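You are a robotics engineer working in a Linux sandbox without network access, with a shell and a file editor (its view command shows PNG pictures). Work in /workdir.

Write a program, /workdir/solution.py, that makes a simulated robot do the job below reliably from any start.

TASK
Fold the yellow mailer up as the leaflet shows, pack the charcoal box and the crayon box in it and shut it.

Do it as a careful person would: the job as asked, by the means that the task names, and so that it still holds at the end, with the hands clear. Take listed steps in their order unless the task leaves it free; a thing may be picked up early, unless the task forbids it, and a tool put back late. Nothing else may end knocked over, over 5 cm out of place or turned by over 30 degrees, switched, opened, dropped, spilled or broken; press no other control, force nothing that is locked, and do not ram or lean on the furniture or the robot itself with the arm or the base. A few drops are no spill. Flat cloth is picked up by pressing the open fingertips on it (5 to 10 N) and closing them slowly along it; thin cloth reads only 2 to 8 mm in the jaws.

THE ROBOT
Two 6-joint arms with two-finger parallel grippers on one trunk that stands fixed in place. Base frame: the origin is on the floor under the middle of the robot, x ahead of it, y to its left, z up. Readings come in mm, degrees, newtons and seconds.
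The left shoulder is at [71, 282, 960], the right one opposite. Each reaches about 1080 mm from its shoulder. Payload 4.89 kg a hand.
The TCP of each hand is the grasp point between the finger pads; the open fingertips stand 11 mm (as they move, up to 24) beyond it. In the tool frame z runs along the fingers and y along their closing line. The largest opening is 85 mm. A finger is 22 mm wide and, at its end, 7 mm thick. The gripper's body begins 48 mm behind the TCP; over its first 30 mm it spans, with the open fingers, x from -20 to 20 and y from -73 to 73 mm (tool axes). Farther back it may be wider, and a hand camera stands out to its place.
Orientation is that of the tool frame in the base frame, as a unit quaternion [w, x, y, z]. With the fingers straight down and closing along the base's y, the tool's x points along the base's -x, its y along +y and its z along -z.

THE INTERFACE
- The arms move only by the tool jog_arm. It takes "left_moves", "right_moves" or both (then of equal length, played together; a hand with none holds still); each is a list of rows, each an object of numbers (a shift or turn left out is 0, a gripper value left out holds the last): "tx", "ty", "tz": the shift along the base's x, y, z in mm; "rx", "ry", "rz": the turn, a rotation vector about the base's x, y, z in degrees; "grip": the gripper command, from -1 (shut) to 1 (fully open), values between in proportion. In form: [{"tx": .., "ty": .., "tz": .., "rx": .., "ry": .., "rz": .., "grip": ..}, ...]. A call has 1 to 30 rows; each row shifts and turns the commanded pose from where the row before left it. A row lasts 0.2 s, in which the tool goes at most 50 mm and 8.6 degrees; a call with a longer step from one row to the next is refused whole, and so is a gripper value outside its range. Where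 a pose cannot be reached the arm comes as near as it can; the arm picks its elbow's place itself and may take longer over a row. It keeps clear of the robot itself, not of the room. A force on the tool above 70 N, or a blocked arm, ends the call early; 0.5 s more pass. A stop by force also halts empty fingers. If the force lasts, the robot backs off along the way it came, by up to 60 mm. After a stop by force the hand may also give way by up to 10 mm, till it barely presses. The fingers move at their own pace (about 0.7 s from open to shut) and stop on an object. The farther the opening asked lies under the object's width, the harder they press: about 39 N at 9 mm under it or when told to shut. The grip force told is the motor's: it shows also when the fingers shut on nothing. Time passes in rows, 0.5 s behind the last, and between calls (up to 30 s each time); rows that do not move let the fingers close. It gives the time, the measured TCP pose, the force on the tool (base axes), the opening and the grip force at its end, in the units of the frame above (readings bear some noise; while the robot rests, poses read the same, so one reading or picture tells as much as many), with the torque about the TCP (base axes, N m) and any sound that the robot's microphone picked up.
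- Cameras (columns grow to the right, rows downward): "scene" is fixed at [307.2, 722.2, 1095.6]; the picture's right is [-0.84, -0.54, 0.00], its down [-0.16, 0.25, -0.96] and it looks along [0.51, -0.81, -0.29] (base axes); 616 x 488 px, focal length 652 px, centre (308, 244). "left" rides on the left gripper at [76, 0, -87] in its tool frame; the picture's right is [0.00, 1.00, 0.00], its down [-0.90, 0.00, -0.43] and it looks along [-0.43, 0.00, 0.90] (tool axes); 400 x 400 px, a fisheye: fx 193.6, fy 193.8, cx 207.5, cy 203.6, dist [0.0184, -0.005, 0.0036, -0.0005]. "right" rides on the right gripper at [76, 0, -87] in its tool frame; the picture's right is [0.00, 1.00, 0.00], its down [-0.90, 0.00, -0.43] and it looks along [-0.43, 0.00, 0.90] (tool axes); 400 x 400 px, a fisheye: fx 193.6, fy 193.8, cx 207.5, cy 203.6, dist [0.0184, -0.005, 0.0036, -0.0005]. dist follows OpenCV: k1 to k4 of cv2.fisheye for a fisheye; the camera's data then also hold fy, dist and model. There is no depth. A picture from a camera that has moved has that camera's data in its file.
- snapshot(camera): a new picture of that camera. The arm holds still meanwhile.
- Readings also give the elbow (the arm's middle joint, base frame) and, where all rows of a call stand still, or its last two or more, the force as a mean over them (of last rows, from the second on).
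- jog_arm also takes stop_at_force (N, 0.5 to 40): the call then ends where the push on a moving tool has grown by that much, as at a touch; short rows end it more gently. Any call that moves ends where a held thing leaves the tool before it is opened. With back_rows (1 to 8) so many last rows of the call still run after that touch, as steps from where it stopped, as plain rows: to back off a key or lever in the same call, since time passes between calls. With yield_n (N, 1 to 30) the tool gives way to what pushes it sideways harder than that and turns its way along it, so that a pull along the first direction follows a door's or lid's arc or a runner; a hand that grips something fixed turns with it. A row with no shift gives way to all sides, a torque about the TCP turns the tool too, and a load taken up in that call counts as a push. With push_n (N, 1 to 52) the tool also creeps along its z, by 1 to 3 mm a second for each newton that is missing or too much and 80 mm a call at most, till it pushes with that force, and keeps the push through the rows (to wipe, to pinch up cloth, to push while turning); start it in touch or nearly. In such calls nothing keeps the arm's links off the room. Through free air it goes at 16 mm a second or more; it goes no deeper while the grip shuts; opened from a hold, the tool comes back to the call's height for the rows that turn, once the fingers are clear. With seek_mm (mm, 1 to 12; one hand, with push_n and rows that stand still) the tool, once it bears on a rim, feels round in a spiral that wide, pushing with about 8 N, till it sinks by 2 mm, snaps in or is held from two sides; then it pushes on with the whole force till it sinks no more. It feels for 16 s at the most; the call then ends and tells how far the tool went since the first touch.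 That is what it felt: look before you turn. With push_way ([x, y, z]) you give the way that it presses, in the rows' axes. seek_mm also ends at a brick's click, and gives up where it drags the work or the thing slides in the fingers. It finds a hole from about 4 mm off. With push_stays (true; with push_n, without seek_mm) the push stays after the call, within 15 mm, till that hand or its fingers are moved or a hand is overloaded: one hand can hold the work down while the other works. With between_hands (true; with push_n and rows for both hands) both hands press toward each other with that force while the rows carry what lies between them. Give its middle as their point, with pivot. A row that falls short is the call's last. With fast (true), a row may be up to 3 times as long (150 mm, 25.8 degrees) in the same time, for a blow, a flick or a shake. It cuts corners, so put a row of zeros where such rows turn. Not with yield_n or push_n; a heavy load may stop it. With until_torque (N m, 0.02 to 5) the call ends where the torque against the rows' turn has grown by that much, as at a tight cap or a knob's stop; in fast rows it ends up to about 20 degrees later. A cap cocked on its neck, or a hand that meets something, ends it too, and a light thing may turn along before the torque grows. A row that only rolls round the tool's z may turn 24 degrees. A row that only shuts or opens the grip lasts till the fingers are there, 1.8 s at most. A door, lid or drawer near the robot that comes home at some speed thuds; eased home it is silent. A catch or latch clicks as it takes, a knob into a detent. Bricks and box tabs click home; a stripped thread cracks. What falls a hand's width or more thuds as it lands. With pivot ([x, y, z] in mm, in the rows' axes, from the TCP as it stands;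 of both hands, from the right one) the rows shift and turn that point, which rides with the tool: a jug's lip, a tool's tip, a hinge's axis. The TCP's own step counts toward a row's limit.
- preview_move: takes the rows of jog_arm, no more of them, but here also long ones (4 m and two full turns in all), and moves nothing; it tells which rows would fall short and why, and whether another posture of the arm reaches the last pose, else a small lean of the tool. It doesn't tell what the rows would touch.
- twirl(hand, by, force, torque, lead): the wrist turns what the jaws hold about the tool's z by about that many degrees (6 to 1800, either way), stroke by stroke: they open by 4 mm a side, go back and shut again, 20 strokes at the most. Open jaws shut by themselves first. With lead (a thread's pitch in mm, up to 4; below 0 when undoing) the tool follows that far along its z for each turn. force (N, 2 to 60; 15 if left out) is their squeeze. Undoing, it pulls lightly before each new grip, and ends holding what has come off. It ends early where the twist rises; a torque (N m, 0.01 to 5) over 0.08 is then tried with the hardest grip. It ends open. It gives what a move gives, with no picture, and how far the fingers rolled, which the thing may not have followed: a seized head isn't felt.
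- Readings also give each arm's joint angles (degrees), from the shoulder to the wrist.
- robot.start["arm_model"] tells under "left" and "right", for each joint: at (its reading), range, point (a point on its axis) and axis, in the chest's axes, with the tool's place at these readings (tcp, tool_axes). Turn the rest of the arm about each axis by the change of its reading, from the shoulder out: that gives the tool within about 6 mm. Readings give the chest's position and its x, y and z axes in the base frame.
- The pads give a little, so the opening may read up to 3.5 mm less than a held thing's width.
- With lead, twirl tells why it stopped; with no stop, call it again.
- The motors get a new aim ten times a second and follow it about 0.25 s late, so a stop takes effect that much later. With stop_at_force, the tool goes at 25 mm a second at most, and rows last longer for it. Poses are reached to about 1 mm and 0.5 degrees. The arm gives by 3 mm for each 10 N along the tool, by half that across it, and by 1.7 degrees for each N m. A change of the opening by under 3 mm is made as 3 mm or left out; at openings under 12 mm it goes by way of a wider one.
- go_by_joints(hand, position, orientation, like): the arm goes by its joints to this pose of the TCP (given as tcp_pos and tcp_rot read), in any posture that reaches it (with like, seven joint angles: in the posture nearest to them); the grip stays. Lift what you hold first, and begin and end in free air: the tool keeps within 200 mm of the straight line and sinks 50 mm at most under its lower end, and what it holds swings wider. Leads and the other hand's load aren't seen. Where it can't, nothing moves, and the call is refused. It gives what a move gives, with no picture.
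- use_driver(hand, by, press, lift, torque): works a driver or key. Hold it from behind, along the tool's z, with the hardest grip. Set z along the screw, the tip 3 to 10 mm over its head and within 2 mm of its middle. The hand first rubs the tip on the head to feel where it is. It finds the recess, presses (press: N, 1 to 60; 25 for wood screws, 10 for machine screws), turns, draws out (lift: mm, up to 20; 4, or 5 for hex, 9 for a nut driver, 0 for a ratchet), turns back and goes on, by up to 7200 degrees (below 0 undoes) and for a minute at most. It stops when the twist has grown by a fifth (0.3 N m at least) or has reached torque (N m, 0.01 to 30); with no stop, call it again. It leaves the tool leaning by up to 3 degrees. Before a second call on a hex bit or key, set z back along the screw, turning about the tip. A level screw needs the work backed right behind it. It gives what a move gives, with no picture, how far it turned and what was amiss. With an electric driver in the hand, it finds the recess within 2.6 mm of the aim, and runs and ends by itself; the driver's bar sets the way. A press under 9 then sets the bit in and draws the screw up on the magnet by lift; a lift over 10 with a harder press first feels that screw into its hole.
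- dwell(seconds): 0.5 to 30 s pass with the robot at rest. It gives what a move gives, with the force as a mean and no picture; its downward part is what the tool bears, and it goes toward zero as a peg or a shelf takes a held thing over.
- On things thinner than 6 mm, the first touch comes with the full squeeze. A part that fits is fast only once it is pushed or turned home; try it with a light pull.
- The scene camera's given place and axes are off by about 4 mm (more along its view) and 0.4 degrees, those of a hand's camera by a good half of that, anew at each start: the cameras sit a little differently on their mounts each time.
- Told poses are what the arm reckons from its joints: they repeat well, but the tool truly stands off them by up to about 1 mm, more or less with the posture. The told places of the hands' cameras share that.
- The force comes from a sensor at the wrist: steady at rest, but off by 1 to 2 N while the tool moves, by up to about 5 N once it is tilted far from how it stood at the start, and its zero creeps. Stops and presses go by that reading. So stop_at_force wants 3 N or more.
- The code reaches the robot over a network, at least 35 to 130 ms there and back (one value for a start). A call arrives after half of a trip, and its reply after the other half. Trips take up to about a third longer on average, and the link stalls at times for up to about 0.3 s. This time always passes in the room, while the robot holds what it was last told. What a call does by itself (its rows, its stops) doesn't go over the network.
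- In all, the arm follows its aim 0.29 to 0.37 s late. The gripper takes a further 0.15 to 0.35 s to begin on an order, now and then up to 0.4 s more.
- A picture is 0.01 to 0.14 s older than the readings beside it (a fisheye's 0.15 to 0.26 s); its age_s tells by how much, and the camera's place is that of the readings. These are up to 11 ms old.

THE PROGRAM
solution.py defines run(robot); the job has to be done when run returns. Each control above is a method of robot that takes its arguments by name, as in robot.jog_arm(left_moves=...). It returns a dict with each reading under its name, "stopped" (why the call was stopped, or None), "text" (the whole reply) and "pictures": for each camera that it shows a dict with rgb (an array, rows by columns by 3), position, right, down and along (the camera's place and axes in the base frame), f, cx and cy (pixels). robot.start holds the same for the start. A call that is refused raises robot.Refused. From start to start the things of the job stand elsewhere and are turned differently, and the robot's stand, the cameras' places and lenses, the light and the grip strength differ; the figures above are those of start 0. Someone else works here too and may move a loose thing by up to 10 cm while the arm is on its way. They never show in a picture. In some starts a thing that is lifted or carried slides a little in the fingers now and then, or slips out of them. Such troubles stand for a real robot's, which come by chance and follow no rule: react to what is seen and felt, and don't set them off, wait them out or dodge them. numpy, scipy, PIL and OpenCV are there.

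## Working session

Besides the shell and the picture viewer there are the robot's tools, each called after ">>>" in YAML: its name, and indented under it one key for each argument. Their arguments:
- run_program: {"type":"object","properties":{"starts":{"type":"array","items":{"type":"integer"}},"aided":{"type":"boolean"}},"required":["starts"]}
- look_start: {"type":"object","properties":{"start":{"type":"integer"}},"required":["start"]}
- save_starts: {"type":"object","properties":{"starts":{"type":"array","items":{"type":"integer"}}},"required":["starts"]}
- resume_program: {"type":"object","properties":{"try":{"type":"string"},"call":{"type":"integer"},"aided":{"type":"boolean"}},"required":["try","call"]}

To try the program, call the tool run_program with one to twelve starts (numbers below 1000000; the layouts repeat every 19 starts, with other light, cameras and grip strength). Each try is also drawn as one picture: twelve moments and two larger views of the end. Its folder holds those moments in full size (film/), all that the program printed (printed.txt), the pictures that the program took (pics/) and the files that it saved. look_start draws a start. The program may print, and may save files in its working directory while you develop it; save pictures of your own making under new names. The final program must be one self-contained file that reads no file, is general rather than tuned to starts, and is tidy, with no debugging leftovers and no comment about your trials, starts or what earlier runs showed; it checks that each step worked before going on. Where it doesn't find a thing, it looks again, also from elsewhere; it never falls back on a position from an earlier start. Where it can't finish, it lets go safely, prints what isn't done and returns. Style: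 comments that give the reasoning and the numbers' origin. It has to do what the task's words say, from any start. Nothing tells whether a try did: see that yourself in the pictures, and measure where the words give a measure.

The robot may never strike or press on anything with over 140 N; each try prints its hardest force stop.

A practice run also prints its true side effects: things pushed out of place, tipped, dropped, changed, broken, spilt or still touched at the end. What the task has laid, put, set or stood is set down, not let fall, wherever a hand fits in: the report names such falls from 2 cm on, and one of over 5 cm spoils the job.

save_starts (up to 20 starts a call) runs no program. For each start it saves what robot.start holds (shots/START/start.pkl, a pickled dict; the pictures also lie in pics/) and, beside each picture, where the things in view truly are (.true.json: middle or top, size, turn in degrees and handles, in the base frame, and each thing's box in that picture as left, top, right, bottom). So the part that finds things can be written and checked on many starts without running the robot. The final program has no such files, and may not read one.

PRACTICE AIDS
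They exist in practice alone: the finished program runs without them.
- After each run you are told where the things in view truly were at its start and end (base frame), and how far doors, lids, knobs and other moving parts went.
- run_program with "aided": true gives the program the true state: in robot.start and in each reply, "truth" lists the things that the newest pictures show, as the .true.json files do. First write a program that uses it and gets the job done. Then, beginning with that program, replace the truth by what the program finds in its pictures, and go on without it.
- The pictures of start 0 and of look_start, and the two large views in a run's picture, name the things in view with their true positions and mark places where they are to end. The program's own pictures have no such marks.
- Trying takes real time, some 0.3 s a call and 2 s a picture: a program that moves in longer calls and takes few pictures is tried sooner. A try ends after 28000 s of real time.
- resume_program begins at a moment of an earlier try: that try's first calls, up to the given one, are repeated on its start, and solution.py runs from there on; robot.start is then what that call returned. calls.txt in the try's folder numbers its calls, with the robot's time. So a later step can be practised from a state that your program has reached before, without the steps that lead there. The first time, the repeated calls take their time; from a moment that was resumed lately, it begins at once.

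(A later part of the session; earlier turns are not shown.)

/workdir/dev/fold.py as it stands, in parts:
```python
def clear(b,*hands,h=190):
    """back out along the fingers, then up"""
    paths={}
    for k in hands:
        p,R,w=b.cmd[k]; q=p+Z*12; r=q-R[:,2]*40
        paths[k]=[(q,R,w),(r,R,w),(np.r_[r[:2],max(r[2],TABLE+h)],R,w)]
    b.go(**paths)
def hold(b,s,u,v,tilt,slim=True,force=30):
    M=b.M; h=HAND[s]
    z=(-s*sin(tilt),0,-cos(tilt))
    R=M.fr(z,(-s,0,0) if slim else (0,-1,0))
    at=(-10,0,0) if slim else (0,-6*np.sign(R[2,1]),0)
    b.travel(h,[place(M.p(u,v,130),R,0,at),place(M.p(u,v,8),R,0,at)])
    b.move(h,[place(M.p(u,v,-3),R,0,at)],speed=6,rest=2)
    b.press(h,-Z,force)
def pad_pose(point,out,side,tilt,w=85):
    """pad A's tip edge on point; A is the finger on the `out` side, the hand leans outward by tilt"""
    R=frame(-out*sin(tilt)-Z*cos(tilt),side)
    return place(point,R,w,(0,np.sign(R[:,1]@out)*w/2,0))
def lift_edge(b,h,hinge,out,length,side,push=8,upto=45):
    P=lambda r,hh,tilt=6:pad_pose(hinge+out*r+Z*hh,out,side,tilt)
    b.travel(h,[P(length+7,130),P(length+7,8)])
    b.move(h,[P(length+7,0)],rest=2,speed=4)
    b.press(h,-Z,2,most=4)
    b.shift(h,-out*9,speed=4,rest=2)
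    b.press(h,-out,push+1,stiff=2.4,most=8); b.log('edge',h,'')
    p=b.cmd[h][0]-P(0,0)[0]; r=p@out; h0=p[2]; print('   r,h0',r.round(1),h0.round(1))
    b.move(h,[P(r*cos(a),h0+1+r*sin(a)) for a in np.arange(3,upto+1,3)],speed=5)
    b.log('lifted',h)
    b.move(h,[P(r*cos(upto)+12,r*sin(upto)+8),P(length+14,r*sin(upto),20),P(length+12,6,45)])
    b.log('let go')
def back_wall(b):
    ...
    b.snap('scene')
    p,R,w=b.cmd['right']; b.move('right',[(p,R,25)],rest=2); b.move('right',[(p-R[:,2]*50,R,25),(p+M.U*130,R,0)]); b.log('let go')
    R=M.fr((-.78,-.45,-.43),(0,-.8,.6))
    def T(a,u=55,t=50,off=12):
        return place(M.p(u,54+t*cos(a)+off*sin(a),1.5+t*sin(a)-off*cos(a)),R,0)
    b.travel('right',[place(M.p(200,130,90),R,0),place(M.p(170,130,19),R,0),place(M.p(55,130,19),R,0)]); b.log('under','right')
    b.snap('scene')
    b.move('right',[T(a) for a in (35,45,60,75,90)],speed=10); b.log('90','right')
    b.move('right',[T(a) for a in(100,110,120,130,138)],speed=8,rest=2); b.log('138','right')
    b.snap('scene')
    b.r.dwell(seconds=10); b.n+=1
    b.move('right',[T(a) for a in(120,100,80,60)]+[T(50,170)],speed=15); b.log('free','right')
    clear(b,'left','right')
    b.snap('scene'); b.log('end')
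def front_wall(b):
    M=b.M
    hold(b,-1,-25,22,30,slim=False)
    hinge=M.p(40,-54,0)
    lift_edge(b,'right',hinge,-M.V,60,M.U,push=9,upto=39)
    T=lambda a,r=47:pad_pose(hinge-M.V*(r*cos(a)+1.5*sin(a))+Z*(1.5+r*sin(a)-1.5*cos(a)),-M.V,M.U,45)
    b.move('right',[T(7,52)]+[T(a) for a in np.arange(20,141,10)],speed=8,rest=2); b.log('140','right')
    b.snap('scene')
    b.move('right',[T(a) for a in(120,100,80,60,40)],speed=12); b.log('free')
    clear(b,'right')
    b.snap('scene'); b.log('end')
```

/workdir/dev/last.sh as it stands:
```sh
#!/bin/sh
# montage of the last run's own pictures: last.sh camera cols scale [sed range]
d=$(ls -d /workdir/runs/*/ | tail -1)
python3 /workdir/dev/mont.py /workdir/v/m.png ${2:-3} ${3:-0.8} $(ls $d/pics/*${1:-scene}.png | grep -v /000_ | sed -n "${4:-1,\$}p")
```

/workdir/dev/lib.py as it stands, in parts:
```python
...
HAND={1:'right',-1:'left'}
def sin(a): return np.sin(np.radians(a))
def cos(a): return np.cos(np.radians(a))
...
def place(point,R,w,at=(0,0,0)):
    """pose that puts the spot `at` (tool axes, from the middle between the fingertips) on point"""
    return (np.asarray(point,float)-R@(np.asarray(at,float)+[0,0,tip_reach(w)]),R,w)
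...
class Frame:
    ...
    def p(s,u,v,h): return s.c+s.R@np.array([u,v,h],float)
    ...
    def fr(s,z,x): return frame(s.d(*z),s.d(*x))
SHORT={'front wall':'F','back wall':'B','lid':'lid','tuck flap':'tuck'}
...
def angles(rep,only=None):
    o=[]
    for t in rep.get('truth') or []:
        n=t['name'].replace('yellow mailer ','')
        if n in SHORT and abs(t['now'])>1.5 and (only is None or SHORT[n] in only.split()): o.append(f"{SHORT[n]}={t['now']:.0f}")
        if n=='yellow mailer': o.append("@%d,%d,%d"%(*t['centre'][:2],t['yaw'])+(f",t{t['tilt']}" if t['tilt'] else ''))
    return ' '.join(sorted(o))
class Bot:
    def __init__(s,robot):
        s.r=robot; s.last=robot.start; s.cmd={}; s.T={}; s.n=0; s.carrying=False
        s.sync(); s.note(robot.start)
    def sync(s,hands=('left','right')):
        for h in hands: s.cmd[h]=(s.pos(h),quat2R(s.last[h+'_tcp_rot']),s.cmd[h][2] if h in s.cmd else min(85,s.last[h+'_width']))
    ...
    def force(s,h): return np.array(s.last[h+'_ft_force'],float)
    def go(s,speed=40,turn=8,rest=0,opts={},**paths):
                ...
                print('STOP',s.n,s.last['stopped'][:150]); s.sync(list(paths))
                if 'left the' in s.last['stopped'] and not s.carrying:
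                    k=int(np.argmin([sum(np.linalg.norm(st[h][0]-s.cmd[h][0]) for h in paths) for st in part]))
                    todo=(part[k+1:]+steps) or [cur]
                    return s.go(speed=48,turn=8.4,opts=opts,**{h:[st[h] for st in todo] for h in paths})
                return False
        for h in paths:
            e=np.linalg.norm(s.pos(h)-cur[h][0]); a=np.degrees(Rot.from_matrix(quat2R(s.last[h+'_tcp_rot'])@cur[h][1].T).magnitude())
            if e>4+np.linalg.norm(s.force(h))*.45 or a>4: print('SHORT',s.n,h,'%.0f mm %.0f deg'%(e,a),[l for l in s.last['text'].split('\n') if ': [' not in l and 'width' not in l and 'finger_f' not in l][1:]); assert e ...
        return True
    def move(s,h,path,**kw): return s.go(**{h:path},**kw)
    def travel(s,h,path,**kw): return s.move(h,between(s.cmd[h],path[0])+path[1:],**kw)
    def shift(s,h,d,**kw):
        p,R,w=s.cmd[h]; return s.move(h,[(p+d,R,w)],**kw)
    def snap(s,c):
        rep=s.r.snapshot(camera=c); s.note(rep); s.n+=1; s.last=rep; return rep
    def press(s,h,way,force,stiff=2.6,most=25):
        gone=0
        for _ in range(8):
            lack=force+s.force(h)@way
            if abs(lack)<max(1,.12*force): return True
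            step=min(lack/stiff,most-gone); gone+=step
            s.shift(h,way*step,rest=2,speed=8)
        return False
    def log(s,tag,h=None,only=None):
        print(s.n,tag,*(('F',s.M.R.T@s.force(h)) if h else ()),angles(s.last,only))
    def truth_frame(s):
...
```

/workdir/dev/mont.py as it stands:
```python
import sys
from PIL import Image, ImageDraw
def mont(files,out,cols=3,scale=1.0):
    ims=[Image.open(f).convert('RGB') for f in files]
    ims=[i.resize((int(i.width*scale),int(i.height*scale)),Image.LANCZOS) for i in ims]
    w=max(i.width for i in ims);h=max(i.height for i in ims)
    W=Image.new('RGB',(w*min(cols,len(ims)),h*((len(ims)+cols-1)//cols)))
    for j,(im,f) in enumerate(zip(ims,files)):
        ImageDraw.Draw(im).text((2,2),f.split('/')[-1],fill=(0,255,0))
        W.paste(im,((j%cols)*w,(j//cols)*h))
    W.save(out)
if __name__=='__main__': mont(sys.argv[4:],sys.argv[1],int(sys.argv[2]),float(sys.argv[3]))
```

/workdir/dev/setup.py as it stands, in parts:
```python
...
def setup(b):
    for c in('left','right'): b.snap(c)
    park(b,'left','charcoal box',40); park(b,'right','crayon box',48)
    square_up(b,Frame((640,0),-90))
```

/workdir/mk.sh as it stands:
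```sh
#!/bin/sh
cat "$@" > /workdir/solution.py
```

>>> run_program:
  starts: [0]
  aided: true

```text
start 0: the program ran to its end; ended at 69 s after 35 calls; force stops 0; side effects: none; picture: runs/012_start0/film.png
truly, at the start (base frame, mm): yellow mailer middle [758.0, -20.0, 741.0], turned 27.0 degrees; charcoal box middle [812.0, 296.0, 748.0], turned -58.0 degrees; yellow mailer inside top [756.0, -17.0, 743.0], turned 27.0 degrees; crayon box middle [900.0, -337.0, 748.0], turned -11.0 degrees; yellow mailer tuck flap middle [647.0, 200.0, 741.0], turned to -0.0 degrees (shut 90.0, open 0.0); yellow mailer right lid wing middle [773.0, 175.0, 741.0], turned to 0.0 degrees (shut 90.0, open 0.0); yellow mailer left inner wall middle [589.0, -105.0, 741.0], turned to 0.0 degrees (shut 90.0, open 0.0); yellow mailer lid middle [682.0, 129.0, 741.0], turned to -0.0 degrees (shut 90.0, open 0.0); yellow mailer left wall top middle [619.0, -90.0, 741.0], turned to -0.0 degrees (shut 90.0, open 0.0); yellow mailer left front ear middle [696.0, -145.0, 741.0], turned to -0.0 degrees (shut 90.0, open 0.0); yellow mailer left outer wall middle [649.0, -75.0, 741.0], turned to -0.0 degrees (shut 90.0, open 0.0); yellow mailer left lid wing middle [591.0, 84.0, 741.0], turned to 0.0 degrees (shut 90.0, open 0.0); yellow mailer right back ear middle [820.0, 104.0, 741.0], turned to 0.0 degrees (shut 90.0, open 0.0); yellow mailer back wall middle [720.0, 55.0, 741.0], turned to -0.0 degrees (shut 90.0, open 0.0); yellow mailer left back ear middle [621.0, 4.0, 741.0], turned to 0.0 degrees (shut 90.0, open 0.0); yellow mailer front wall middle [795.0, -96.0, 741.0], turned to 0.0 degrees (shut 90.0, open 0.0)
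truly, at the end (base frame, mm): yellow mailer middle [642.0, -1.0, 742.0], turned -89.0 degrees; charcoal box middle [700.0, 390.0, 748.0], turned 0.0 degrees; yellow mailer inside top [646.0, -1.0, 743.0], turned -89.0 degrees; crayon box middle [700.0, -390.0, 748.0], turned 0.0 degrees; yellow mailer left wall top middle [639.0, 154.0, 742.0], turned to 0.1 degrees (shut 90.0, open 0.0); yellow mailer left outer wall middle [639.0, 120.0, 742.0], turned to -0.0 degrees (shut 90.0, open 0.0); yellow mailer right wall top middle [645.0, -157.0, 742.0], turned to 0.2 degrees (shut 90.0, open 0.0); yellow mailer right outer wall middle [644.0, -123.0, 742.0], turned to -0.0 degrees (shut 90.0, open 0.0); yellow mailer left inner wall middle [638.0, 187.0, 742.0], turned to -0.0 degrees (shut 90.0, open 0.0); yellow mailer right front ear middle [561.0, -114.0, 742.0], turned to 0.0 degrees (shut 90.0, open 0.0); yellow mailer right inner wall middle [646.0, -190.0, 742.0], turned to 0.0 degrees (shut 90.0, open 0.0); yellow mailer left front ear middle [557.0, 108.0, 742.0], turned to 0.0 degrees (shut 90.0, open 0.0); yellow mailer left back ear middle [723.0, 112.0, 742.0], turned to 0.0 degrees (shut 90.0, open 0.0); yellow mailer right back ear middle [727.0, -111.0, 742.0], turned to 0.0 degrees (shut 90.0, open 0.0); yellow mailer front wall middle [558.0, -3.0, 742.0], turned to 0.0 degrees (shut 90.0, open 0.0); yellow mailer back wall middle [727.0, 0.0, 742.0], turned to -0.0 degrees (shut 90.0, open 0.0)
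truly, parts that move: yellow mailer tuck flap turns from 90 (shut) to 0 (open) degrees: -0 at the start, -0 to -0 on the way, 0 at the end; yellow mailer right lid wing turns from 90 (shut) to 0 (open) degrees: 0 at the start, 0 to 0 on the way, 0 at the end; yellow mailer left inner wall turns from 90 (shut) to 0 (open) degrees: 0 at the start, 0 to 0 on the way, -0 at the end; yellow mailer lid turns from 90 (shut) to 0 (open) degrees: -0 at the start, -0 to -0 on the way, -0 at the end; yellow mailer left wall top turns from 90 (shut) to 0 (open) degrees: -0 at the start, -0 to 0.2 on the way, 0.1 at the end; yellow mailer left front ear turns from 90 (shut) to 0 (open) degrees: -0 at the start, -0 to -0 on the way, 0 at the end; yellow mailer left outer wall turns from 90 (shut) to 0 (open) degrees: -0 at the start, -0 to -0 on the way, -0 at the end; yellow mailer left lid wing turns from 90 (shut) to 0 (open) degrees: 0 at the start, 0 to 0 on the way, 0 at the end
grip 39.6 8.5
grip 47.9 18.5
to [694.6 -38.4 740. ] -31.5
stroke [ 20. 210.   3.] [ 30. -90.   3.] 261.0
F [-1.5  0.5  6.3] [-0.1 -0.2  5.2]
F [-3.   3.2  8. ] [ 3.2 -0.9  5.6] @719,-48,-12
to [656.3 -28.3 740. ] -51.0
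stroke [-90. 170.   3.] [ 70. -90.   3.] 288.0
F [-1.   0.9  6.3] [-1.3 -0.8  7.1]
F [-3.2  1.5  8.1] [ 3.4 -1.9  6.6] @674,-37,-42
to [640.   0. 740.] -90
stroke [-90. 150.   3.] [170.  20.   3.] 260.0
F [-2.2  0.9  7.3] [-1.3 -0.7  5.6]
F [-2.9  2.9  9.8] [ 3.2 -0.9  6.2] @643,-10,-82
to [640.   0. 740.] -90
stroke [-150.  -10.    3.] [140. -30.   3.] 290.0
F [-1.7  0.5  8.1] [-0.8 -0.7  6.7]
F [-4.4 -0.7 10.3] [ 3.4 -2.7  6.7] @642,-2,-89
```

```bash
cd /workdir && python3 - <<'E'
s=open('dev/fold.py').read()
s=s.replace("""    b.move('right',[T(a) for a in(100,110,120,130,138)],speed=8,rest=2); b.log('138','right')
    b.snap('scene')
    b.r.dwell(seconds=10); b.n+=1
    b.move('right',[T(a) for a in(120,100,80,60)]+[T(50,170)],speed=15); b.log('free','right')""",
"""    b.move('right',[T(a) for a in(100,110,120,130,138)],speed=8,rest=2); b.log('138','right')
    for a in(146,153,160): b.move('right',[T(a)],speed=8,rest=2); b.log(a,'right')
    b.snap('scene')
    b.r.dwell(seconds=10); b.n+=1
    b.move('right',[T(a) for a in(140,120,100,80,60)]+[T(50,170)],speed=15); b.log('free','right')""")
s=s.replace("""    b.move(h,[P(length+7,0)],rest=2,speed=4)
    b.press(h,-Z,2,most=4)
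""","""    b.move(h,[P(length+7,-.3)],rest=2,speed=4)
""")
s=s.replace("""def hold(b,s,u,v,tilt,slim=True,force=30):
    M=b.M; h=HAND[s]
    z=(-s*sin(tilt),0,-cos(tilt))""","""def hold(b,s,u,v,tilt,slim=True,force=30,back=0):
    M=b.M; h=HAND[s]
    z=(-s*sin(tilt)*cos(back),sin(back),-cos(tilt)*cos(back))""")
a=s.index("def front_wall")
s=s[:a]+'''def front_wall(b):
    M=b.M
    hold(b,-1,-25,25,30,slim=False,back=14)
    hinge=M.p(40,-54,0)
    lift_edge(b,'right',hinge,-M.V,60,M.U,push=9,upto=39)
    T=lambda a,r=47,w=85:pad_pose(hinge-M.V*(r*cos(a)+1.5*sin(a))+Z*(1.5+r*sin(a)-1.5*cos(a)),-M.V,M.U,45,w)
    b.move('right',[T(7,52)]+[T(a) for a in np.arange(20,91,10)]+[T(a,w=w) for a,w in((100,70),(110,55),(120,40),(130,40),(140,40))],speed=8,rest=2); b.log('140','right')
    for a in(148,156): b.move('right',[T(a,w=40)],speed=8,rest=2); b.log(a,'right')
    b.snap('scene'); b.r.dwell(seconds=10); b.n+=1
    b.move('right',[T(a,w=w) for a,w in((140,40),(120,40),(100,70),(80,85),(60,85),(40,85))],speed=12); b.log('free')
    clear(b,'right')
    b.snap('scene'); b.log('end')
'''
open('dev/fold.py','w').write(s)
E
cat > dev/m.py <<'E'
def run(robot):
    b=Bot(robot); b.n=35; b.snap('left'); b.M=Frame((642,-1.3),-89.0)
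    back_wall(b); front_wall(b)
E
./mk.sh dev/lib.py dev/setup.py dev/fold.py dev/m.py
```

```text
(no output)
```

>>> resume_program:
  try: "012_start0"
  call: 35
  aided: true

```text
start 0: the program ran to its end; ended at 203 s after 54 calls; force stops 0; side effects: kit box is still touched; picture: runs/013_start0/film.png
truly, at the start (base frame, mm): yellow mailer middle [758.0, -20.0, 741.0], turned 27.0 degrees; charcoal box middle [812.0, 296.0, 748.0], turned -58.0 degrees; yellow mailer inside top [756.0, -17.0, 743.0], turned 27.0 degrees; crayon box middle [900.0, -337.0, 748.0], turned -11.0 degrees; yellow mailer tuck flap middle [647.0, 200.0, 741.0], turned to -0.0 degrees (shut 90.0, open 0.0); yellow mailer right lid wing middle [773.0, 175.0, 741.0], turned to 0.0 degrees (shut 90.0, open 0.0); yellow mailer left inner wall middle [589.0, -105.0, 741.0], turned to 0.0 degrees (shut 90.0, open 0.0); yellow mailer lid middle [682.0, 129.0, 741.0], turned to -0.0 degrees (shut 90.0, open 0.0); yellow mailer left wall top middle [619.0, -90.0, 741.0], turned to -0.0 degrees (shut 90.0, open 0.0); yellow mailer left front ear middle [696.0, -145.0, 741.0], turned to -0.0 degrees (shut 90.0, open 0.0); yellow mailer left outer wall middle [649.0, -75.0, 741.0], turned to -0.0 degrees (shut 90.0, open 0.0); yellow mailer left lid wing middle [591.0, 84.0, 741.0], turned to 0.0 degrees (shut 90.0, open 0.0); yellow mailer right back ear middle [820.0, 104.0, 741.0], turned to 0.0 degrees (shut 90.0, open 0.0); yellow mailer back wall middle [720.0, 55.0, 741.0], turned to -0.0 degrees (shut 90.0, open 0.0); yellow mailer left back ear middle [621.0, 4.0, 741.0], turned to 0.0 degrees (shut 90.0, open 0.0); yellow mailer front wall middle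 [795.0, -96.0, 741.0], turned to 0.0 degrees (shut 90.0, open 0.0)
truly, at the end (base frame, mm): yellow mailer middle [645.0, -3.0, 741.0], turned -87.0 degrees; charcoal box middle [700.0, 390.0, 748.0], turned 0.0 degrees; yellow mailer inside top [649.0, -3.0, 743.0], turned -87.0 degrees; crayon box middle [700.0, -390.0, 748.0], turned 0.0 degrees; yellow mailer back wall middle [703.0, 0.0, 772.0], turned to 82.3 degrees (shut 90.0, open 0.0); yellow mailer front wall middle [589.0, -5.0, 772.0], turned to 86.4 degrees (shut 90.0, open 0.0); yellow mailer left back ear middle [698.0, 111.0, 770.0], turned to -1.2 degrees (shut 90.0, open 0.0); yellow mailer left outer wall middle [640.0, 118.0, 742.0], turned to 0.1 degrees (shut 90.0, open 0.0); yellow mailer lid middle [713.0, 0.0, 854.0], turned to 1.1 degrees (shut 90.0, open 0.0); yellow mailer left front ear middle [580.0, 105.0, 770.0], turned to -10.8 degrees (shut 90.0, open 0.0); yellow mailer left lid wing middle [709.0, 102.0, 854.0], turned to 0.1 degrees (shut 90.0, open 0.0); yellow mailer left wall top middle [638.0, 152.0, 742.0], turned to 0.1 degrees (shut 90.0, open 0.0); yellow mailer right back ear middle [709.0, -111.0, 770.0], turned to -1.2 degrees (shut 90.0, open 0.0); yellow mailer right outer wall middle [651.0, -124.0, 742.0], turned to 0.1 degrees (shut 90.0, open 0.0); yellow mailer left inner wall middle [637.0, 186.0, 742.0], turned to -0.0 degrees (shut 90.0, open 0.0); yellow mailer right lid wing middle [708.0, -100.0, 856.0], turned to 27.5 degrees (shut 90.0, open 0.0)
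truly, parts that move: yellow mailer tuck flap turns from 90 (shut) to 0 (open) degrees: -0 at the start, -0 to 0.1 on the way, 0.1 at the end; yellow mailer right lid wing turns from 90 (shut) to 0 (open) degrees: 0 at the start, 0 to 50.4 on the way, 27.5 at the end; yellow mailer left inner wall turns from 90 (shut) to 0 (open) degrees: 0 at the start, 0 to 0 on the way, -0 at the end; yellow mailer lid turns from 90 (shut) to 0 (open) degrees: -0 at the start, -6.5 to 4.1 on the way, 1.1 at the end; yellow mailer left wall top turns from 90 (shut) to 0 (open) degrees: -0 at the start, -0 to 0.2 on the way, 0.1 at the end; yellow mailer left front ear turns from 90 (shut) to 0 (open) degrees: -0 at the start, -24.3 to -0 on the way, -10.8 at the end; yellow mailer left outer wall turns from 90 (shut) to 0 (open) degrees: -0 at the start, -0 to 0.2 on the way, 0.1 at the end; yellow mailer left lid wing turns from 90 (shut) to 0 (open) degrees: 0 at the start, 0 to 0.1 on the way, 0.1 at the end
45 edge F [ 7.7 -0.7  4. ] @642,-1,-89
   r,h0 47.9 -0.3
46 lifted F [ 7.8 -1.3  3.7] @642,-1,-89 Rw=42
47 let go @642,-1,-89 Rw=16
49 pinched 2.9 F [-2.4 -0.1  3.3] @642,-1,-89 Rw=49
53 hold F [-4.3 -0.5 30.5] @642,-2,-89 Rw=49
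54 raised F [ 2.1  0.6 -2.1] @642,-3,-89 B=86 Rw=50 lid=3
57 let go @642,-3,-89 B=35 Rw=28
59 under F [-0.4  0.5 -1.5] @642,-3,-89 B=36 Rw=28
61 90 F [-0.8  3.6 -3.3] @642,-3,-89 B=87 Rw=28
62 138 F [-1.4  3.4  0.1] @642,-3,-89 B=130 Rw=28
63 146 F [-1.2  5.2  1.1] @642,-3,-89 B=136 Rbe=-3 Rw=28
64 153 F [-2.3 10.   4.9] @642,-3,-89 B=140 Rbe=-10 Rw=28 lid=-4
65 160 F [-4.3 14.4 16.2] @642,-3,-89 B=142 Rbe=-10 Rw=28 lid=-6
68 free F [-0.8  0.2 -1.1] @642,-3,-89 B=83 Rw=28
70 end @641,-3,-89 B=83 Rw=28
79 edge F [ 2.4 -9.2 -0.8] @644,-3,-88
   r,h0 55.6 -0.3
80 lifted F [ 3.1 -8.8  1. ] @644,-3,-88 B=82 F=38
81 let go @644,-3,-88 B=82 F=14
82 140 F [-1.3 -5.4  1.9] @644,-3,-88 B=82 F=135 Rw=28
83 148 F [ 0.8 -9.8  3.8] @644,-3,-88 B=82 F=140 Lfe=-11 Rfe=-11 Rw=28
84 156 F [  0.8 -14.9   4.5] @645,-3,-87 B=82 F=144 Lfe=-20 Rfe=-20 Rw=28
87 free @645,-3,-87 B=82 F=86 Lfe=-11 Rfe=-11 Rw=28
89 end @645,-3,-87 B=82 F=86 Lfe=-11 Rw=28
```

```bash
cd /workdir && cat >> dev/fold.py <<'E'
def ear(b,s,e,phi=84,top=160,wait=4):
    M=b.M; h=HAND[s]
    def E(a,r=34,off=0,back=0):
        t=M.d(0,e*cos(phi),sin(phi)); n=M.d(0,-e*sin(phi),cos(phi))
        d=s*M.U*cos(a)+n*sin(a); m=s*M.U*sin(a)-n*cos(a)
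        psi=np.interp(a,(0,90,150),(-5,0,18 if e>0 else 5))
        R=M.fr((-s*sin(45)*cos(psi),e*sin(45)*sin(psi),-cos(45)),(0,-1,0))
        p=M.p(s*87.5,e*54,1.5)+t*11+d*r+m*(1.5+off+11*abs(m@R[:,0])+6.5*abs(m@R[:,1]))
        p[2]=TABLE+13
        return place(p-R[:,2]*back,R,0)
    b.travel(h,[E(-10,40,6,150),E(-10,40,6,40),E(-10,40,6)]); b.log('behind',h)
    for seg in((0,15,30,45,60,75,90),(105,120,135),(148,top)):
        b.move(h,[E(a) for a in seg],speed=9,rest=2); b.log(seg[-1],h)
    b.snap('scene'); b.r.dwell(seconds=wait); b.n+=1
    b.move(h,[E(a) for a in(140,120,100,80,65)]+[E(65,back=130)],speed=20); b.log('free',h)
E
cat > dev/m.py <<'E'
def run(robot):
    b=Bot(robot); b.n=89; b.snap('scene'); b.M=Frame((645,-3),-87.3); b.cmd['left']=b.cmd['left'][:2]+(0,)
    p,R,w=b.cmd['right']; b.cmd['right']=(p,R,85)
    ear(b,1,-1); ear(b,1,1); b.snap('scene');b.snap('right'); b.log('end')
E
./mk.sh dev/lib.py dev/setup.py dev/fold.py dev/m.py
```

```text
(no output)
```

>>> resume_program:
  try: "013_start0"
  call: 89
  aided: true

```text
start 0: the program ran to its end; ended at 245 s after 18 calls; force stops 0; side effects: kit box is still touched; picture: runs/014_start0/film.png
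truly, at the start (base frame, mm): yellow mailer middle [758.0, -20.0, 741.0], turned 27.0 degrees; charcoal box middle [812.0, 296.0, 748.0], turned -58.0 degrees; yellow mailer inside top [756.0, -17.0, 743.0], turned 27.0 degrees; crayon box middle [900.0, -337.0, 748.0], turned -11.0 degrees; yellow mailer tuck flap middle [647.0, 200.0, 741.0], turned to -0.0 degrees (shut 90.0, open 0.0); yellow mailer right lid wing middle [773.0, 175.0, 741.0], turned to 0.0 degrees (shut 90.0, open 0.0); yellow mailer left inner wall middle [589.0, -105.0, 741.0], turned to 0.0 degrees (shut 90.0, open 0.0); yellow mailer lid middle [682.0, 129.0, 741.0], turned to -0.0 degrees (shut 90.0, open 0.0); yellow mailer left wall top middle [619.0, -90.0, 741.0], turned to -0.0 degrees (shut 90.0, open 0.0); yellow mailer left front ear middle [696.0, -145.0, 741.0], turned to -0.0 degrees (shut 90.0, open 0.0); yellow mailer left outer wall middle [649.0, -75.0, 741.0], turned to -0.0 degrees (shut 90.0, open 0.0); yellow mailer left lid wing middle [591.0, 84.0, 741.0], turned to 0.0 degrees (shut 90.0, open 0.0); yellow mailer right back ear middle [820.0, 104.0, 741.0], turned to 0.0 degrees (shut 90.0, open 0.0); yellow mailer back wall middle [720.0, 55.0, 741.0], turned to -0.0 degrees (shut 90.0, open 0.0); yellow mailer left back ear middle [621.0, 4.0, 741.0], turned to 0.0 degrees (shut 90.0, open 0.0); yellow mailer front wall middle [795.0, -96.0, 741.0], turned to 0.0 degrees (shut 90.0, open 0.0)
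truly, at the end (base frame, mm): yellow mailer middle [645.0, -3.0, 741.0], turned -87.0 degrees; charcoal box middle [700.0, 390.0, 748.0], turned 0.0 degrees; yellow mailer inside top [649.0, -3.0, 743.0], turned -87.0 degrees; crayon box middle [700.0, -390.0, 748.0], turned 0.0 degrees; yellow mailer back wall middle [707.0, 0.0, 771.0], turned to 74.8 degrees (shut 90.0, open 0.0); yellow mailer front wall middle [586.0, -6.0, 771.0], turned to 81.1 degrees (shut 90.0, open 0.0); yellow mailer left back ear middle [702.0, 111.0, 769.0], turned to -1.1 degrees (shut 90.0, open 0.0); yellow mailer left outer wall middle [639.0, 118.0, 742.0], turned to 0.1 degrees (shut 90.0, open 0.0); yellow mailer lid middle [728.0, 1.0, 851.0], turned to 1.1 degrees (shut 90.0, open 0.0); yellow mailer left front ear middle [577.0, 105.0, 770.0], turned to -10.8 degrees (shut 90.0, open 0.0); yellow mailer right back ear middle [688.0, -89.0, 776.0], turned to 90.0 degrees (shut 90.0, open 0.0); yellow mailer left wall top middle [638.0, 152.0, 742.0], turned to 0.1 degrees (shut 90.0, open 0.0); yellow mailer left lid wing middle [723.0, 103.0, 852.0], turned to 0.1 degrees (shut 90.0, open 0.0); yellow mailer right inner wall middle [654.0, -191.0, 742.0], turned to 0.0 degrees (shut 90.0, open 0.0); yellow mailer right lid wing middle [722.0, -99.0, 854.0], turned to 27.9 degrees (shut 90.0, open 0.0); yellow mailer right front ear middle [614.0, -91.0, 774.0], turned to 92.3 degrees (shut 90.0, open 0.0)
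truly, parts that move: yellow mailer tuck flap turns from 90 (shut) to 0 (open) degrees: -0 at the start, -0 to 0.1 on the way, 0.1 at the end; yellow mailer right lid wing turns from 90 (shut) to 0 (open) degrees: 0 at the start, 0 to 50.4 on the way, 27.9 at the end; yellow mailer left inner wall turns from 90 (shut) to 0 (open) degrees: 0 at the start, 0 to 0 on the way, -0 at the end; yellow mailer lid turns from 90 (shut) to 0 (open) degrees: -0 at the start, -6.5 to 4.1 on the way, 1.1 at the end; yellow mailer left wall top turns from 90 (shut) to 0 (open) degrees: -0 at the start, -0 to 0.1 on the way, 0.1 at the end; yellow mailer left front ear turns from 90 (shut) to 0 (open) degrees: -0 at the start, -24.3 to -0 on the way, -10.8 at the end; yellow mailer left outer wall turns from 90 (shut) to 0 (open) degrees: -0 at the start, -0 to 0.2 on the way, 0.1 at the end; yellow mailer left lid wing turns from 90 (shut) to 0 (open) degrees: 0 at the start, 0 to 0.1 on the way, 0.1 at the end
92 behind F [-0.1 -0.2 -0.5] @645,-3,-87 B=82 F=86 Lfe=-11 Rfe=-11
93 90 F [ 1.1 -0.7 -0.7] @645,-3,-87 B=82 F=88 Lfe=-11 Rfe=87 Rw=28
94 135 F [ 1.1  0.4 -0.3] @645,-3,-87 B=82 F=85 Lfe=-11 Rfe=133 Rw=28
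95 160 F [ 0.9  1.1 -0.3] @645,-3,-87 B=82 F=81 Lfe=-11 Rfe=158
98 free F [-0.1 -0.3 -0.8] @645,-3,-87 B=82 F=81 Lfe=-11 Rfe=92
99 behind F [ 0.   0.  -0.4] @645,-3,-87 B=82 F=81 Lfe=-11 Rw=28
100 90 F [ 0.9  0.5 -0.8] @645,-3,-87 B=83 F=81 Lfe=-11 Rbe=88 Rfe=92 Rw=28
101 135 F [ 0.9 -1.2 -0.8] @645,-3,-87 B=79 F=81 Lfe=-11 Rbe=130 Rfe=92 Rw=28
102 160 F [ 0.6 -1.2 -0.2] @645,-3,-87 B=75 F=81 Lfe=-11 Rbe=155 Rfe=92 Rw=28
105 free F [-0.5  0.2 -0.4] @645,-3,-87 B=75 F=81 Lfe=-11 Rbe=90 Rfe=92 Rw=28
107 end @645,-3,-87 B=75 F=81 Lfe=-11 Rbe=90 Rfe=92 Rw=28
```

```bash
cd /workdir
cat >> dev/fold.py <<'E'
def hold_in(b,s,force=25):
    M=b.M; h=HAND[s]; R=M.fr((-s*sin(15),sin(4),-1),(s,0,0)); P=lambda up:place(M.p(s*28,-2,3)+Z*up,R,0,(10,0,0))
    b.travel(h,[place(M.p(s*60,-25,220),R,0),P(70),P(4)]); b.log('in',h)
    b.move(h,[P(-4)],speed=5,rest=2); b.press(h,-Z,force); b.log('hold',h)
def side(b,s):
    M=b.M; h=HAND[s]; out=s*M.U; hinge=M.p(s*158.5,0,0)
    def A(u,hh,lean,w):
        return pad_pose(M.p(s*u,0,hh),out,-M.V,lean,w)
    b.travel(h,[A(224,130,6,85),A(224,8,6,85)]); b.move(h,[A(224,-.3,6,85)],speed=4,rest=2)
    b.shift(h,-out*11,speed=4,rest=2); b.press(h,-out,9,stiff=2.4,most=8); b.log('edge',h)
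    r=(b.cmd[h][0]-A(158.5,0,6,85)[0])@out; print('r',r)
    for seg in(range(3,22,3),range(24,43,3)):
        b.move(h,[A(158.5+r*cos(a),.7+r*sin(a),6,85) for a in seg],speed=5); b.log('lift',h)
    b.move(h,[A(215,45,6,85),A(226,30,25,85),A(226,5,45,85)]); b.log('let go')
    def Q(c1,g,r):
        e=lambda a:np.array([cos(a),sin(a)])
        return np.array([90.8,1.5])+61*e(c1)+6.7*e(c1+g/2)+r*e(c1+g)+1.5*e(c1+g-90)
    b.move(h,[A(205,5,45,85)],speed=8)
    for c in((15,25),(30,35),(45,50),(55,65)):
        b.move(h,[A(*Q(*c,38),45,85)],speed=8); b.log(c,h)
    b.move(h,[A(*Q(*c,38),45,85) for c in((40,45),(20,25))]+[A(230,25,45,85),A(230,25,45,0)],speed=15,rest=2); b.log('rest')
    b.snap('scene')
def roll(b,s):
    M=b.M; h=HAND[s]; out=s*M.U
    e=lambda a:np.array([cos(a),sin(a)])
    Q=lambda c1,g,r,off=1.5:np.array([90.8,1.5])+61*e(c1)+6.7*e(c1+g/2)+r*e(c1+g)+off*e(c1+g-90)
    def B(q,lean,w):
        R=M.fr((-s*sin(lean),sin(5),-cos(lean)),(0,-1,0))
        return place(M.p(s*q[0],0,q[1]),R,w,(0,-np.sign(R[:,1]@out)*w/2,0))
    for c1,g,r,off,lean,w in((30,30,30,8,45,0),(50,40,30,7,45,0),(70,50,30,5,45,0),(80,60,30,2,45,20),(88,75,32,1.5,40,42),(90,90,35,1.5,32,51),(90,110,35,1.5,25,45),(90,130,35,1.5,15,37),(90,150,35,1.5,5,27),(90,165,35,1.5,0,19)):
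        b.move(h,[B(Q(c1,g,r,off),lean,w)],speed=6,turn=4,rest=2); b.log((c1,g),h)
        if g in(60,110): b.snap('scene')
    R=B((0,0),0,0)[1]
    for w in(12,7):
        b.move(h,[place(M.p(s*87.5,0,24),R,w)],rest=4); b.log(w,h); print(b.last[h+'_width'],b.last[h+'_finger_force'],b.last.get('sound'),b.last['text'][-150:])
    b.move(h,[place(M.p(s*87.5,0,24),R,30)],rest=4); b.log('open',h)
    b.move(h,[place(M.p(s*87.5,0,90),R,30),place(M.p(s*170,-30,190),R,30)]); b.snap('scene'); b.snap(h); b.log('end')
E
cat > dev/m.py <<'E'
def run(robot):
    b=Bot(robot); b.n=107; b.M=Frame((645,-3),-87.3); M=b.M
    for h in('left','right'): b.cmd[h]=b.cmd[h][:2]+(0,)
    clear(b,'left'); b.shift('left',M.d(-150,-20,0)); b.snap('scene')
    hold_in(b,1); ear(b,-1,-1,81,150); ear(b,-1,1,76,150); b.snap('scene'); b.snap('left'); b.log('ears')
    side(b,-1); roll(b,-1)
E
./mk.sh dev/lib.py dev/setup.py dev/fold.py dev/m.py
```

```text
(no output)
```

>>> resume_program:
  try: "014_start0"
  call: 107
  aided: true

```text
start 0: the program ran to its end; ended at 352 s after 55 calls; force stops 0; side effects: kit box is still touched; picture: runs/015_start0/film.png
truly, at the start (base frame, mm): yellow mailer middle [758.0, -20.0, 741.0], turned 27.0 degrees; charcoal box middle [812.0, 296.0, 748.0], turned -58.0 degrees; yellow mailer inside top [756.0, -17.0, 743.0], turned 27.0 degrees; crayon box middle [900.0, -337.0, 748.0], turned -11.0 degrees; yellow mailer tuck flap middle [647.0, 200.0, 741.0], turned to -0.0 degrees (shut 90.0, open 0.0); yellow mailer right lid wing middle [773.0, 175.0, 741.0], turned to 0.0 degrees (shut 90.0, open 0.0); yellow mailer left inner wall middle [589.0, -105.0, 741.0], turned to 0.0 degrees (shut 90.0, open 0.0);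 yellow mailer lid middle [682.0, 129.0, 741.0], turned to -0.0 degrees (shut 90.0, open 0.0); yellow mailer left wall top middle [619.0, -90.0, 741.0], turned to -0.0 degrees (shut 90.0, open 0.0); yellow mailer left front ear middle [696.0, -145.0, 741.0], turned to -0.0 degrees (shut 90.0, open 0.0); yellow mailer left outer wall middle [649.0, -75.0, 741.0], turned to -0.0 degrees (shut 90.0, open 0.0); yellow mailer left lid wing middle [591.0, 84.0, 741.0], turned to 0.0 degrees (shut 90.0, open 0.0); yellow mailer right back ear middle [820.0, 104.0, 741.0], turned to 0.0 degrees (shut 90.0, open 0.0); yellow mailer back wall middle [720.0, 55.0, 741.0], turned to -0.0 degrees (shut 90.0, open 0.0); yellow mailer left back ear middle [621.0, 4.0, 741.0], turned to 0.0 degrees (shut 90.0, open 0.0); yellow mailer front wall middle [795.0, -96.0, 741.0], turned to 0.0 degrees (shut 90.0, open 0.0)
truly, at the end (base frame, mm): yellow mailer middle [655.0, -22.0, 741.0], turned -95.0 degrees; charcoal box middle [700.0, 390.0, 748.0], turned 0.0 degrees; yellow mailer inside top [659.0, -22.0, 743.0], turned -95.0 degrees; crayon box middle [700.0, -390.0, 748.0], turned 0.0 degrees; yellow mailer front wall middle [595.0, -17.0, 771.0], turned to 77.9 degrees (shut 90.0, open 0.0); yellow mailer back wall middle [717.0, -26.0, 771.0], turned to 74.8 degrees (shut 90.0, open 0.0); yellow mailer right front ear middle [612.0, -105.0, 775.0], turned to 92.0 degrees (shut 90.0, open 0.0); yellow mailer right back ear middle [687.0, -112.0, 776.0], turned to 89.7 degrees (shut 90.0, open 0.0); yellow mailer left front ear middle [624.0, 80.0, 774.0], turned to 62.2 degrees (shut 90.0, open 0.0); yellow mailer right outer wall middle [646.0, -143.0, 742.0], turned to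 0.1 degrees (shut 90.0, open 0.0); yellow mailer lid middle [739.0, -28.0, 851.0], turned to 0.2 degrees (shut 90.0, open 0.0); yellow mailer left outer wall middle [665.0, 100.0, 742.0], turned to 0.0 degrees (shut 90.0, open 0.0); yellow mailer left back ear middle [726.0, 84.0, 769.0], turned to -1.1 degrees (shut 90.0, open 0.0); yellow mailer right lid wing middle [721.0, -126.0, 854.0], turned to 27.8 degrees (shut 90.0, open 0.0); yellow mailer left wall top middle [668.0, 133.0, 742.0], turned to -0.0 degrees (shut 90.0, open 0.0); yellow mailer left lid wing middle [747.0, 73.0, 851.0], turned to 0.1 degrees (shut 90.0, open 0.0)
truly, parts that move: yellow mailer tuck flap turns from 90 (shut) to 0 (open) degrees: -0 at the start, -0 to 0.1 on the way, 0.1 at the end; yellow mailer right lid wing turns from 90 (shut) to 0 (open) degrees: 0 at the start, 0 to 27.9 on the way, 27.8 at the end; yellow mailer left inner wall turns from 90 (shut) to 0 (open) degrees: 0 at the start, 0 to 0.4 on the way, 0 at the end; yellow mailer lid turns from 90 (shut) to 0 (open) degrees: -0 at the start, -0 to 1.1 on the way, 0.2 at the end; yellow mailer left wall top turns from 90 (shut) to 0 (open) degrees: -0 at the start, -0.4 to 0.2 on the way, -0 at the end; yellow mailer left front ear turns from 90 (shut) to 0 (open) degrees: -0 at the start, -10.8 to 107.3 on the way, 62.2 at the end; yellow mailer left outer wall turns from 90 (shut) to 0 (open) degrees: -0 at the start, -0 to 0.1 on the way, 0 at the end; yellow mailer left lid wing turns from 90 (shut) to 0 (open) degrees: 0 at the start, 0 to 0.1 on the way, 0.1 at the end
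92
SHORT 136 left 12 mm 1 deg []
136 lift F [-0.1 -0.3  0.1] @656,-23,-95 B=75 F=78 Lfe=62 Rbe=90 Rfe=92
SHORT 137 left 9 mm 2 deg []
137 let go @656,-23,-95 B=75 F=78 Lfe=62 Rbe=90 Rfe=92
SHORT 138 left 10 mm 1 deg []
SHORT 139 left 13 mm 1 deg []
139 (15, 25) F [-0.7 -0.3 -0.9] @656,-23,-95 B=75 F=78 Lfe=62 Rbe=90 Rfe=92
SHORT 140 left 13 mm 1 deg []
140 (30, 35) F [-1.  -1.  -0.6] @656,-23,-95 B=75 F=78 Lfe=62 Rbe=90 Rfe=92
SHORT 141 left 13 mm 1 deg []
141 (45, 50) F [-1.1 -0.7 -0.7] @656,-23,-95 B=75 F=78 Lfe=62 Rbe=90 Rfe=92
SHORT 142 left 13 mm 1 deg []
142 (55, 65) F [-1.1 -0.6 -0.7] @656,-23,-95 B=75 F=78 Lfe=62 Rbe=90 Rfe=92
SHORT 143 left 14 mm 1 deg []
143 rest @656,-23,-95 B=75 F=78 Lfe=62 Rbe=90 Rfe=92
SHORT 145 left 14 mm 1 deg []
145 (30, 30) F [-0.6 -0.6 -0.5] @656,-23,-95 B=75 F=78 Lfe=62 Rbe=90 Rfe=92
SHORT 146 left 14 mm 1 deg []
146 (50, 40) F [-1.4 -0.3 -0.8] @656,-23,-95 B=75 F=78 Lfe=62 Rbe=90 Rfe=92
SHORT 147 left 13 mm 1 deg []
147 (70, 50) F [-0.8 -1.  -0.5] @656,-23,-95 B=75 F=78 Lfe=62 Rbe=90 Rfe=92
SHORT 148 left 14 mm 1 deg []
148 (80, 60) F [-0.6 -0.8 -0.3] @656,-23,-95 B=75 F=78 Lfe=62 Rbe=90 Rfe=92
SHORT 150 left 13 mm 1 deg []
150 (88, 75) F [-1.1 -0.2  0.1] @656,-23,-95 B=75 F=78 Lfe=62 Rbe=90 Rfe=92
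SHORT 151 left 14 mm 1 deg []
151 (90, 90) F [-0.8 -0.7 -0.1] @656,-23,-95 B=75 F=78 Lfe=62 Rbe=90 Rfe=92
SHORT 152 left 13 mm 1 deg []
152 (90, 110) F [-0.9 -0.2 -0.1] @656,-23,-95 B=75 F=78 Lfe=62 Rbe=90 Rfe=92
SHORT 154 left 13 mm 1 deg []
154 (90, 130) F [-0.8 -0.1 -0.4] @656,-23,-95 B=75 F=78 Lfe=62 Rbe=90 Rfe=92
SHORT 155 left 14 mm 1 deg []
155 (90, 150) F [-0.5  0.2  0.8] @656,-23,-95 B=75 F=78 Lfe=62 Rbe=90 Rfe=92
SHORT 156 left 14 mm 1 deg []
156 (90, 165) F [-0.3  0.7  0.4] @656,-23,-95 B=75 F=78 Lfe=62 Rbe=90 Rfe=92
SHORT 157 left 13 mm 1 deg []
157 12 F [1.5 1.7 2.3] @656,-23,-95 B=75 F=79 Lfe=60 Rbe=90 Rfe=92
13.7 3.3 None bout the tool's z of: [190.0, -150.0]
chest position: [-0.4, 0.0, 960.0]
chest axes: [[1.0, 0.0, 0.0006], [0.0, 1.0, 0.0001], [-0.0006, -0.0001, 1.0]]
SHORT 158 left 13 mm 1 deg []
158 7 F [6.3 2.6 1.4] @655,-22,-95 B=75 F=78 Lfe=67 Rbe=90 Rfe=92
10.4 9.5 None bout the tool's z of: [190.0, -150.0]
chest position: [-0.4, 0.0, 960.0]
chest axes: [[1.0, 0.0, 0.0006], [0.0, 1.0, 0.0002], [-0.0006, -0.0002, 1.0]]
SHORT 159 left 14 mm 1 deg []
159 open F [0.2 0.6 0.1] @655,-22,-95 B=75 F=78 Lfe=62 Rbe=90 Rfe=92
SHORT 160 left 14 mm 1 deg []
162 end @655,-22,-95 B=75 F=78 Lfe=62 Rbe=90 Rfe=92 Rw=28
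```

```bash
cd /workdir && head -32 runs/015_start0/printed.txt | cut -c1-220; dev/last.sh scene 3 0.7 1,6; sed -n 106,114p runs/015_start0/calls.txt | cut -c1-200
```

```text
SHORT 108 left 13 mm 1 deg []
SHORT 109 left 12 mm 1 deg []
111 in F [ 0.5 -0.   0.4] @642,-2,-87 B=75 F=81 Lfe=-11 Rbe=90 Rfe=92 Rw=28
114 hold F [ 2.2 -6.3 24.4] @642,-2,-87 B=75 F=81 Lfe=-11 Rbe=90 Rfe=92 Rw=28
SHORT 115 left 11 mm 1 deg []
115 behind F [-3.5 -1.6  4.5] @642,-2,-87 B=75 F=81 Lfe=-11 Rbe=90 Rfe=92 Rw=28
116 90 F [-11.2  -3.2  11.7] @655,-8,-99 B=75 F=85 Lfe=74 Rbe=90 Rfe=92
117 135 F [-28.8  -1.1  11.9] @657,-20,-97 B=75 F=89 Lfe=104 Rbe=90 Rfe=92
118 150 F [-28.1  -0.4  11.7] @656,-26,-95 B=75 F=87 Lfe=107 Rbe=90 Rfe=92
SHORT 121 left 13 mm 1 deg []
121 free F [-0.6 -0.7 -0.7] @657,-25,-95 B=75 F=86 Lfe=62 Rbe=90 Rfe=92 Rw=28
122 behind F [-8.1 -2.3 12.1] @657,-25,-95 B=75 F=86 Lfe=62 Rbe=90 Rfe=92
123 90 F [-8.2  2.5 12.8] @657,-25,-95 B=75 F=86 Lfe=62 Rbe=90 Rfe=92
124 135 F [-9.1 -0.2 12.8] @656,-25,-95 B=75 F=85 Lfe=88 Rbe=90 Rfe=92
125 150 F [-6.6 -3.6 13.2] @656,-25,-95 B=75 F=84 Lfe=94 Rbe=90 Rfe=92
SHORT 128 left 13 mm 1 deg []
128 free F [-0.6 -0.7 -0.4] @656,-23,-95 B=75 F=78 Lfe=62 Rbe=90 Rfe=92
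130 ears @656,-23,-95 B=75 F=78 Lfe=62 Rbe=90 Rfe=92
SHORT 131 left 9 mm 2 deg []
134 edge F [-9.7 -3.3 26.4] @656,-23,-95 B=75 F=78 Lfe=62 Rbe=90 Rfe=92
r 57.53724807083758
SHORT 135 left 13 mm 1 deg []
135 lift F [-0.2  0.2 -0.1] @656,-23,-95 B=75 F=78 Lfe=62 Rbe=90 Rfe=92
SHORT 136 left 12 mm 1 deg []
136 lift F [-0.1 -0.3  0.1] @656,-23,-95 B=75 F=78 Lfe=62 Rbe=90 Rfe=92
SHORT 137 left 9 mm 2 deg []
137 let go @656,-23,-95 B=75 F=78 Lfe=62 Rbe=90 Rfe=92
SHORT 138 left 10 mm 1 deg []
SHORT 139 left 13 mm 1 deg []
139 (15, 25) F [-0.7 -0.3 -0.9] @656,-23,-95 B=75 F=78 Lfe=62 Rbe=90 Rfe=92
SHORT 140 left 13 mm 1 deg []
140 (30, 35) F [-1.  -1.  -0.6] @656,-23,-95 B=75 F=78 Lfe=62 Rbe=90 Rfe=92
106 245.1 s snapshot
107 245.2 s snapshot
108 247.2 s jog_arm
109 248.8 s jog_arm
110 248.9 s snapshot
111 253.5 s jog_arm
112 255.1 s jog_arm
113 256.4 s jog_arm
114 257.8 s jog_arm
```

View /workdir/v/m.png

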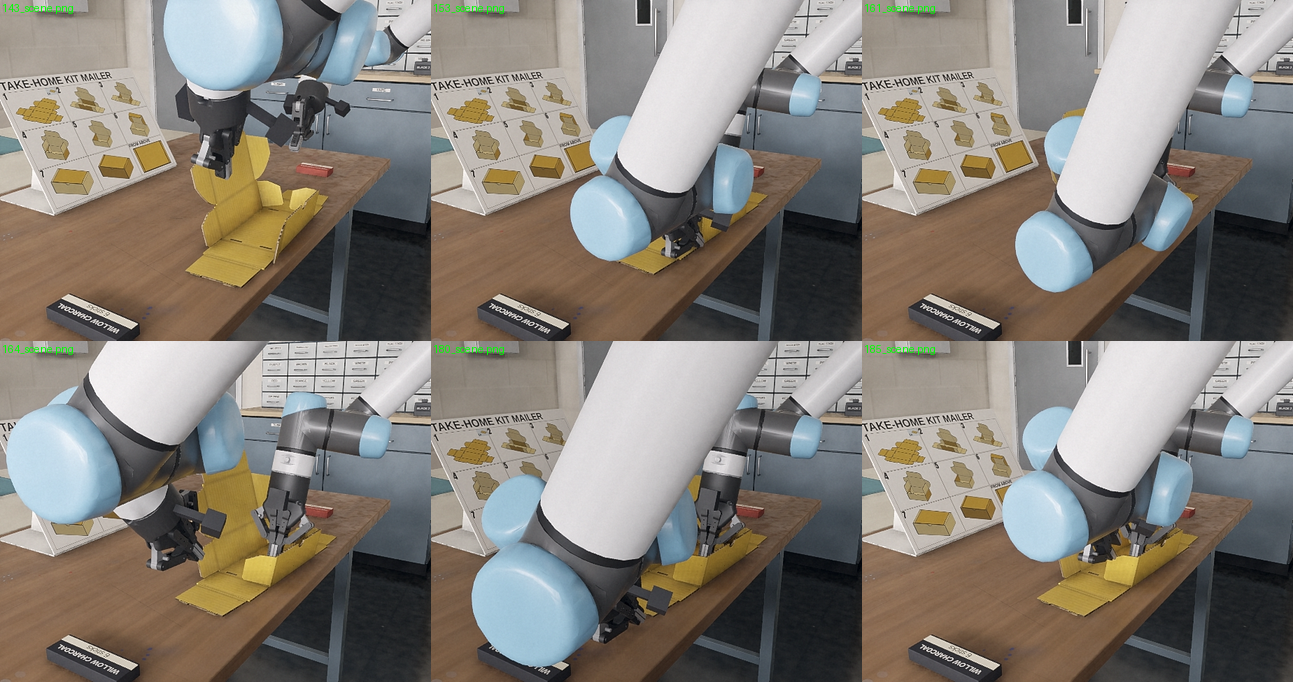

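```bash
cd /workdir && python3 - <<'E'
s=open('dev/lib.py').read()
a=s.index("            if e>4+np.linalg.norm"); b=s.index("        return True\n    def move")
s=s[:a]+"""            f=np.linalg.norm(s.force(h))
            if e>2.5+f*.5 or a>4:
                print('SHORT',s.n,h,'%.0f mm %.0f deg'%(e,a),[l[:100] for l in s.last['text'].split('\\n') if ': [' not in l and 'width' not in l and 'finger_f' not in l][1:]); assert e<30
                if f<3: s.sync([h])
"""+s[b:]
s=s.replace("""        print(s.n,tag,*(('F',s.M.R.T@s.force(h)) if h else ()),angles(s.last,only))""",
"""        now=angles(s.last,only).split(); new=[a for a in now if a not in s.said]
        for a in new: s.said={x for x in s.said if x.split('=')[0][:3]!=a.split('=')[0][:3] and not(x[0]==a[0]=='@')}|{a}
        print(s.n,tag,*((str(np.round(s.M.R.T@s.force(h)).astype(int)),) if h else ()),*new)""")
s=s.replace("s.carrying=False","s.carrying=False; s.said=set()")
s=s.replace("if n in SHORT and abs(t['now'])>1.5 and","if n in SHORT and")
s=s.replace("""o.append(f"{SHORT[n]}={t['now']:.0f}")""","""o.append(f"{SHORT[n]}={round(t['now'])}")""")
open('dev/lib.py','w').write(s)
E
sed -i 's/b.M=Frame((645,-3),-87.3)/b.M=Frame((642,-2.3),-87.3)/' dev/m.py
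./mk.sh dev/lib.py dev/setup.py dev/fold.py dev/m.py
```

```text
(no output)
```

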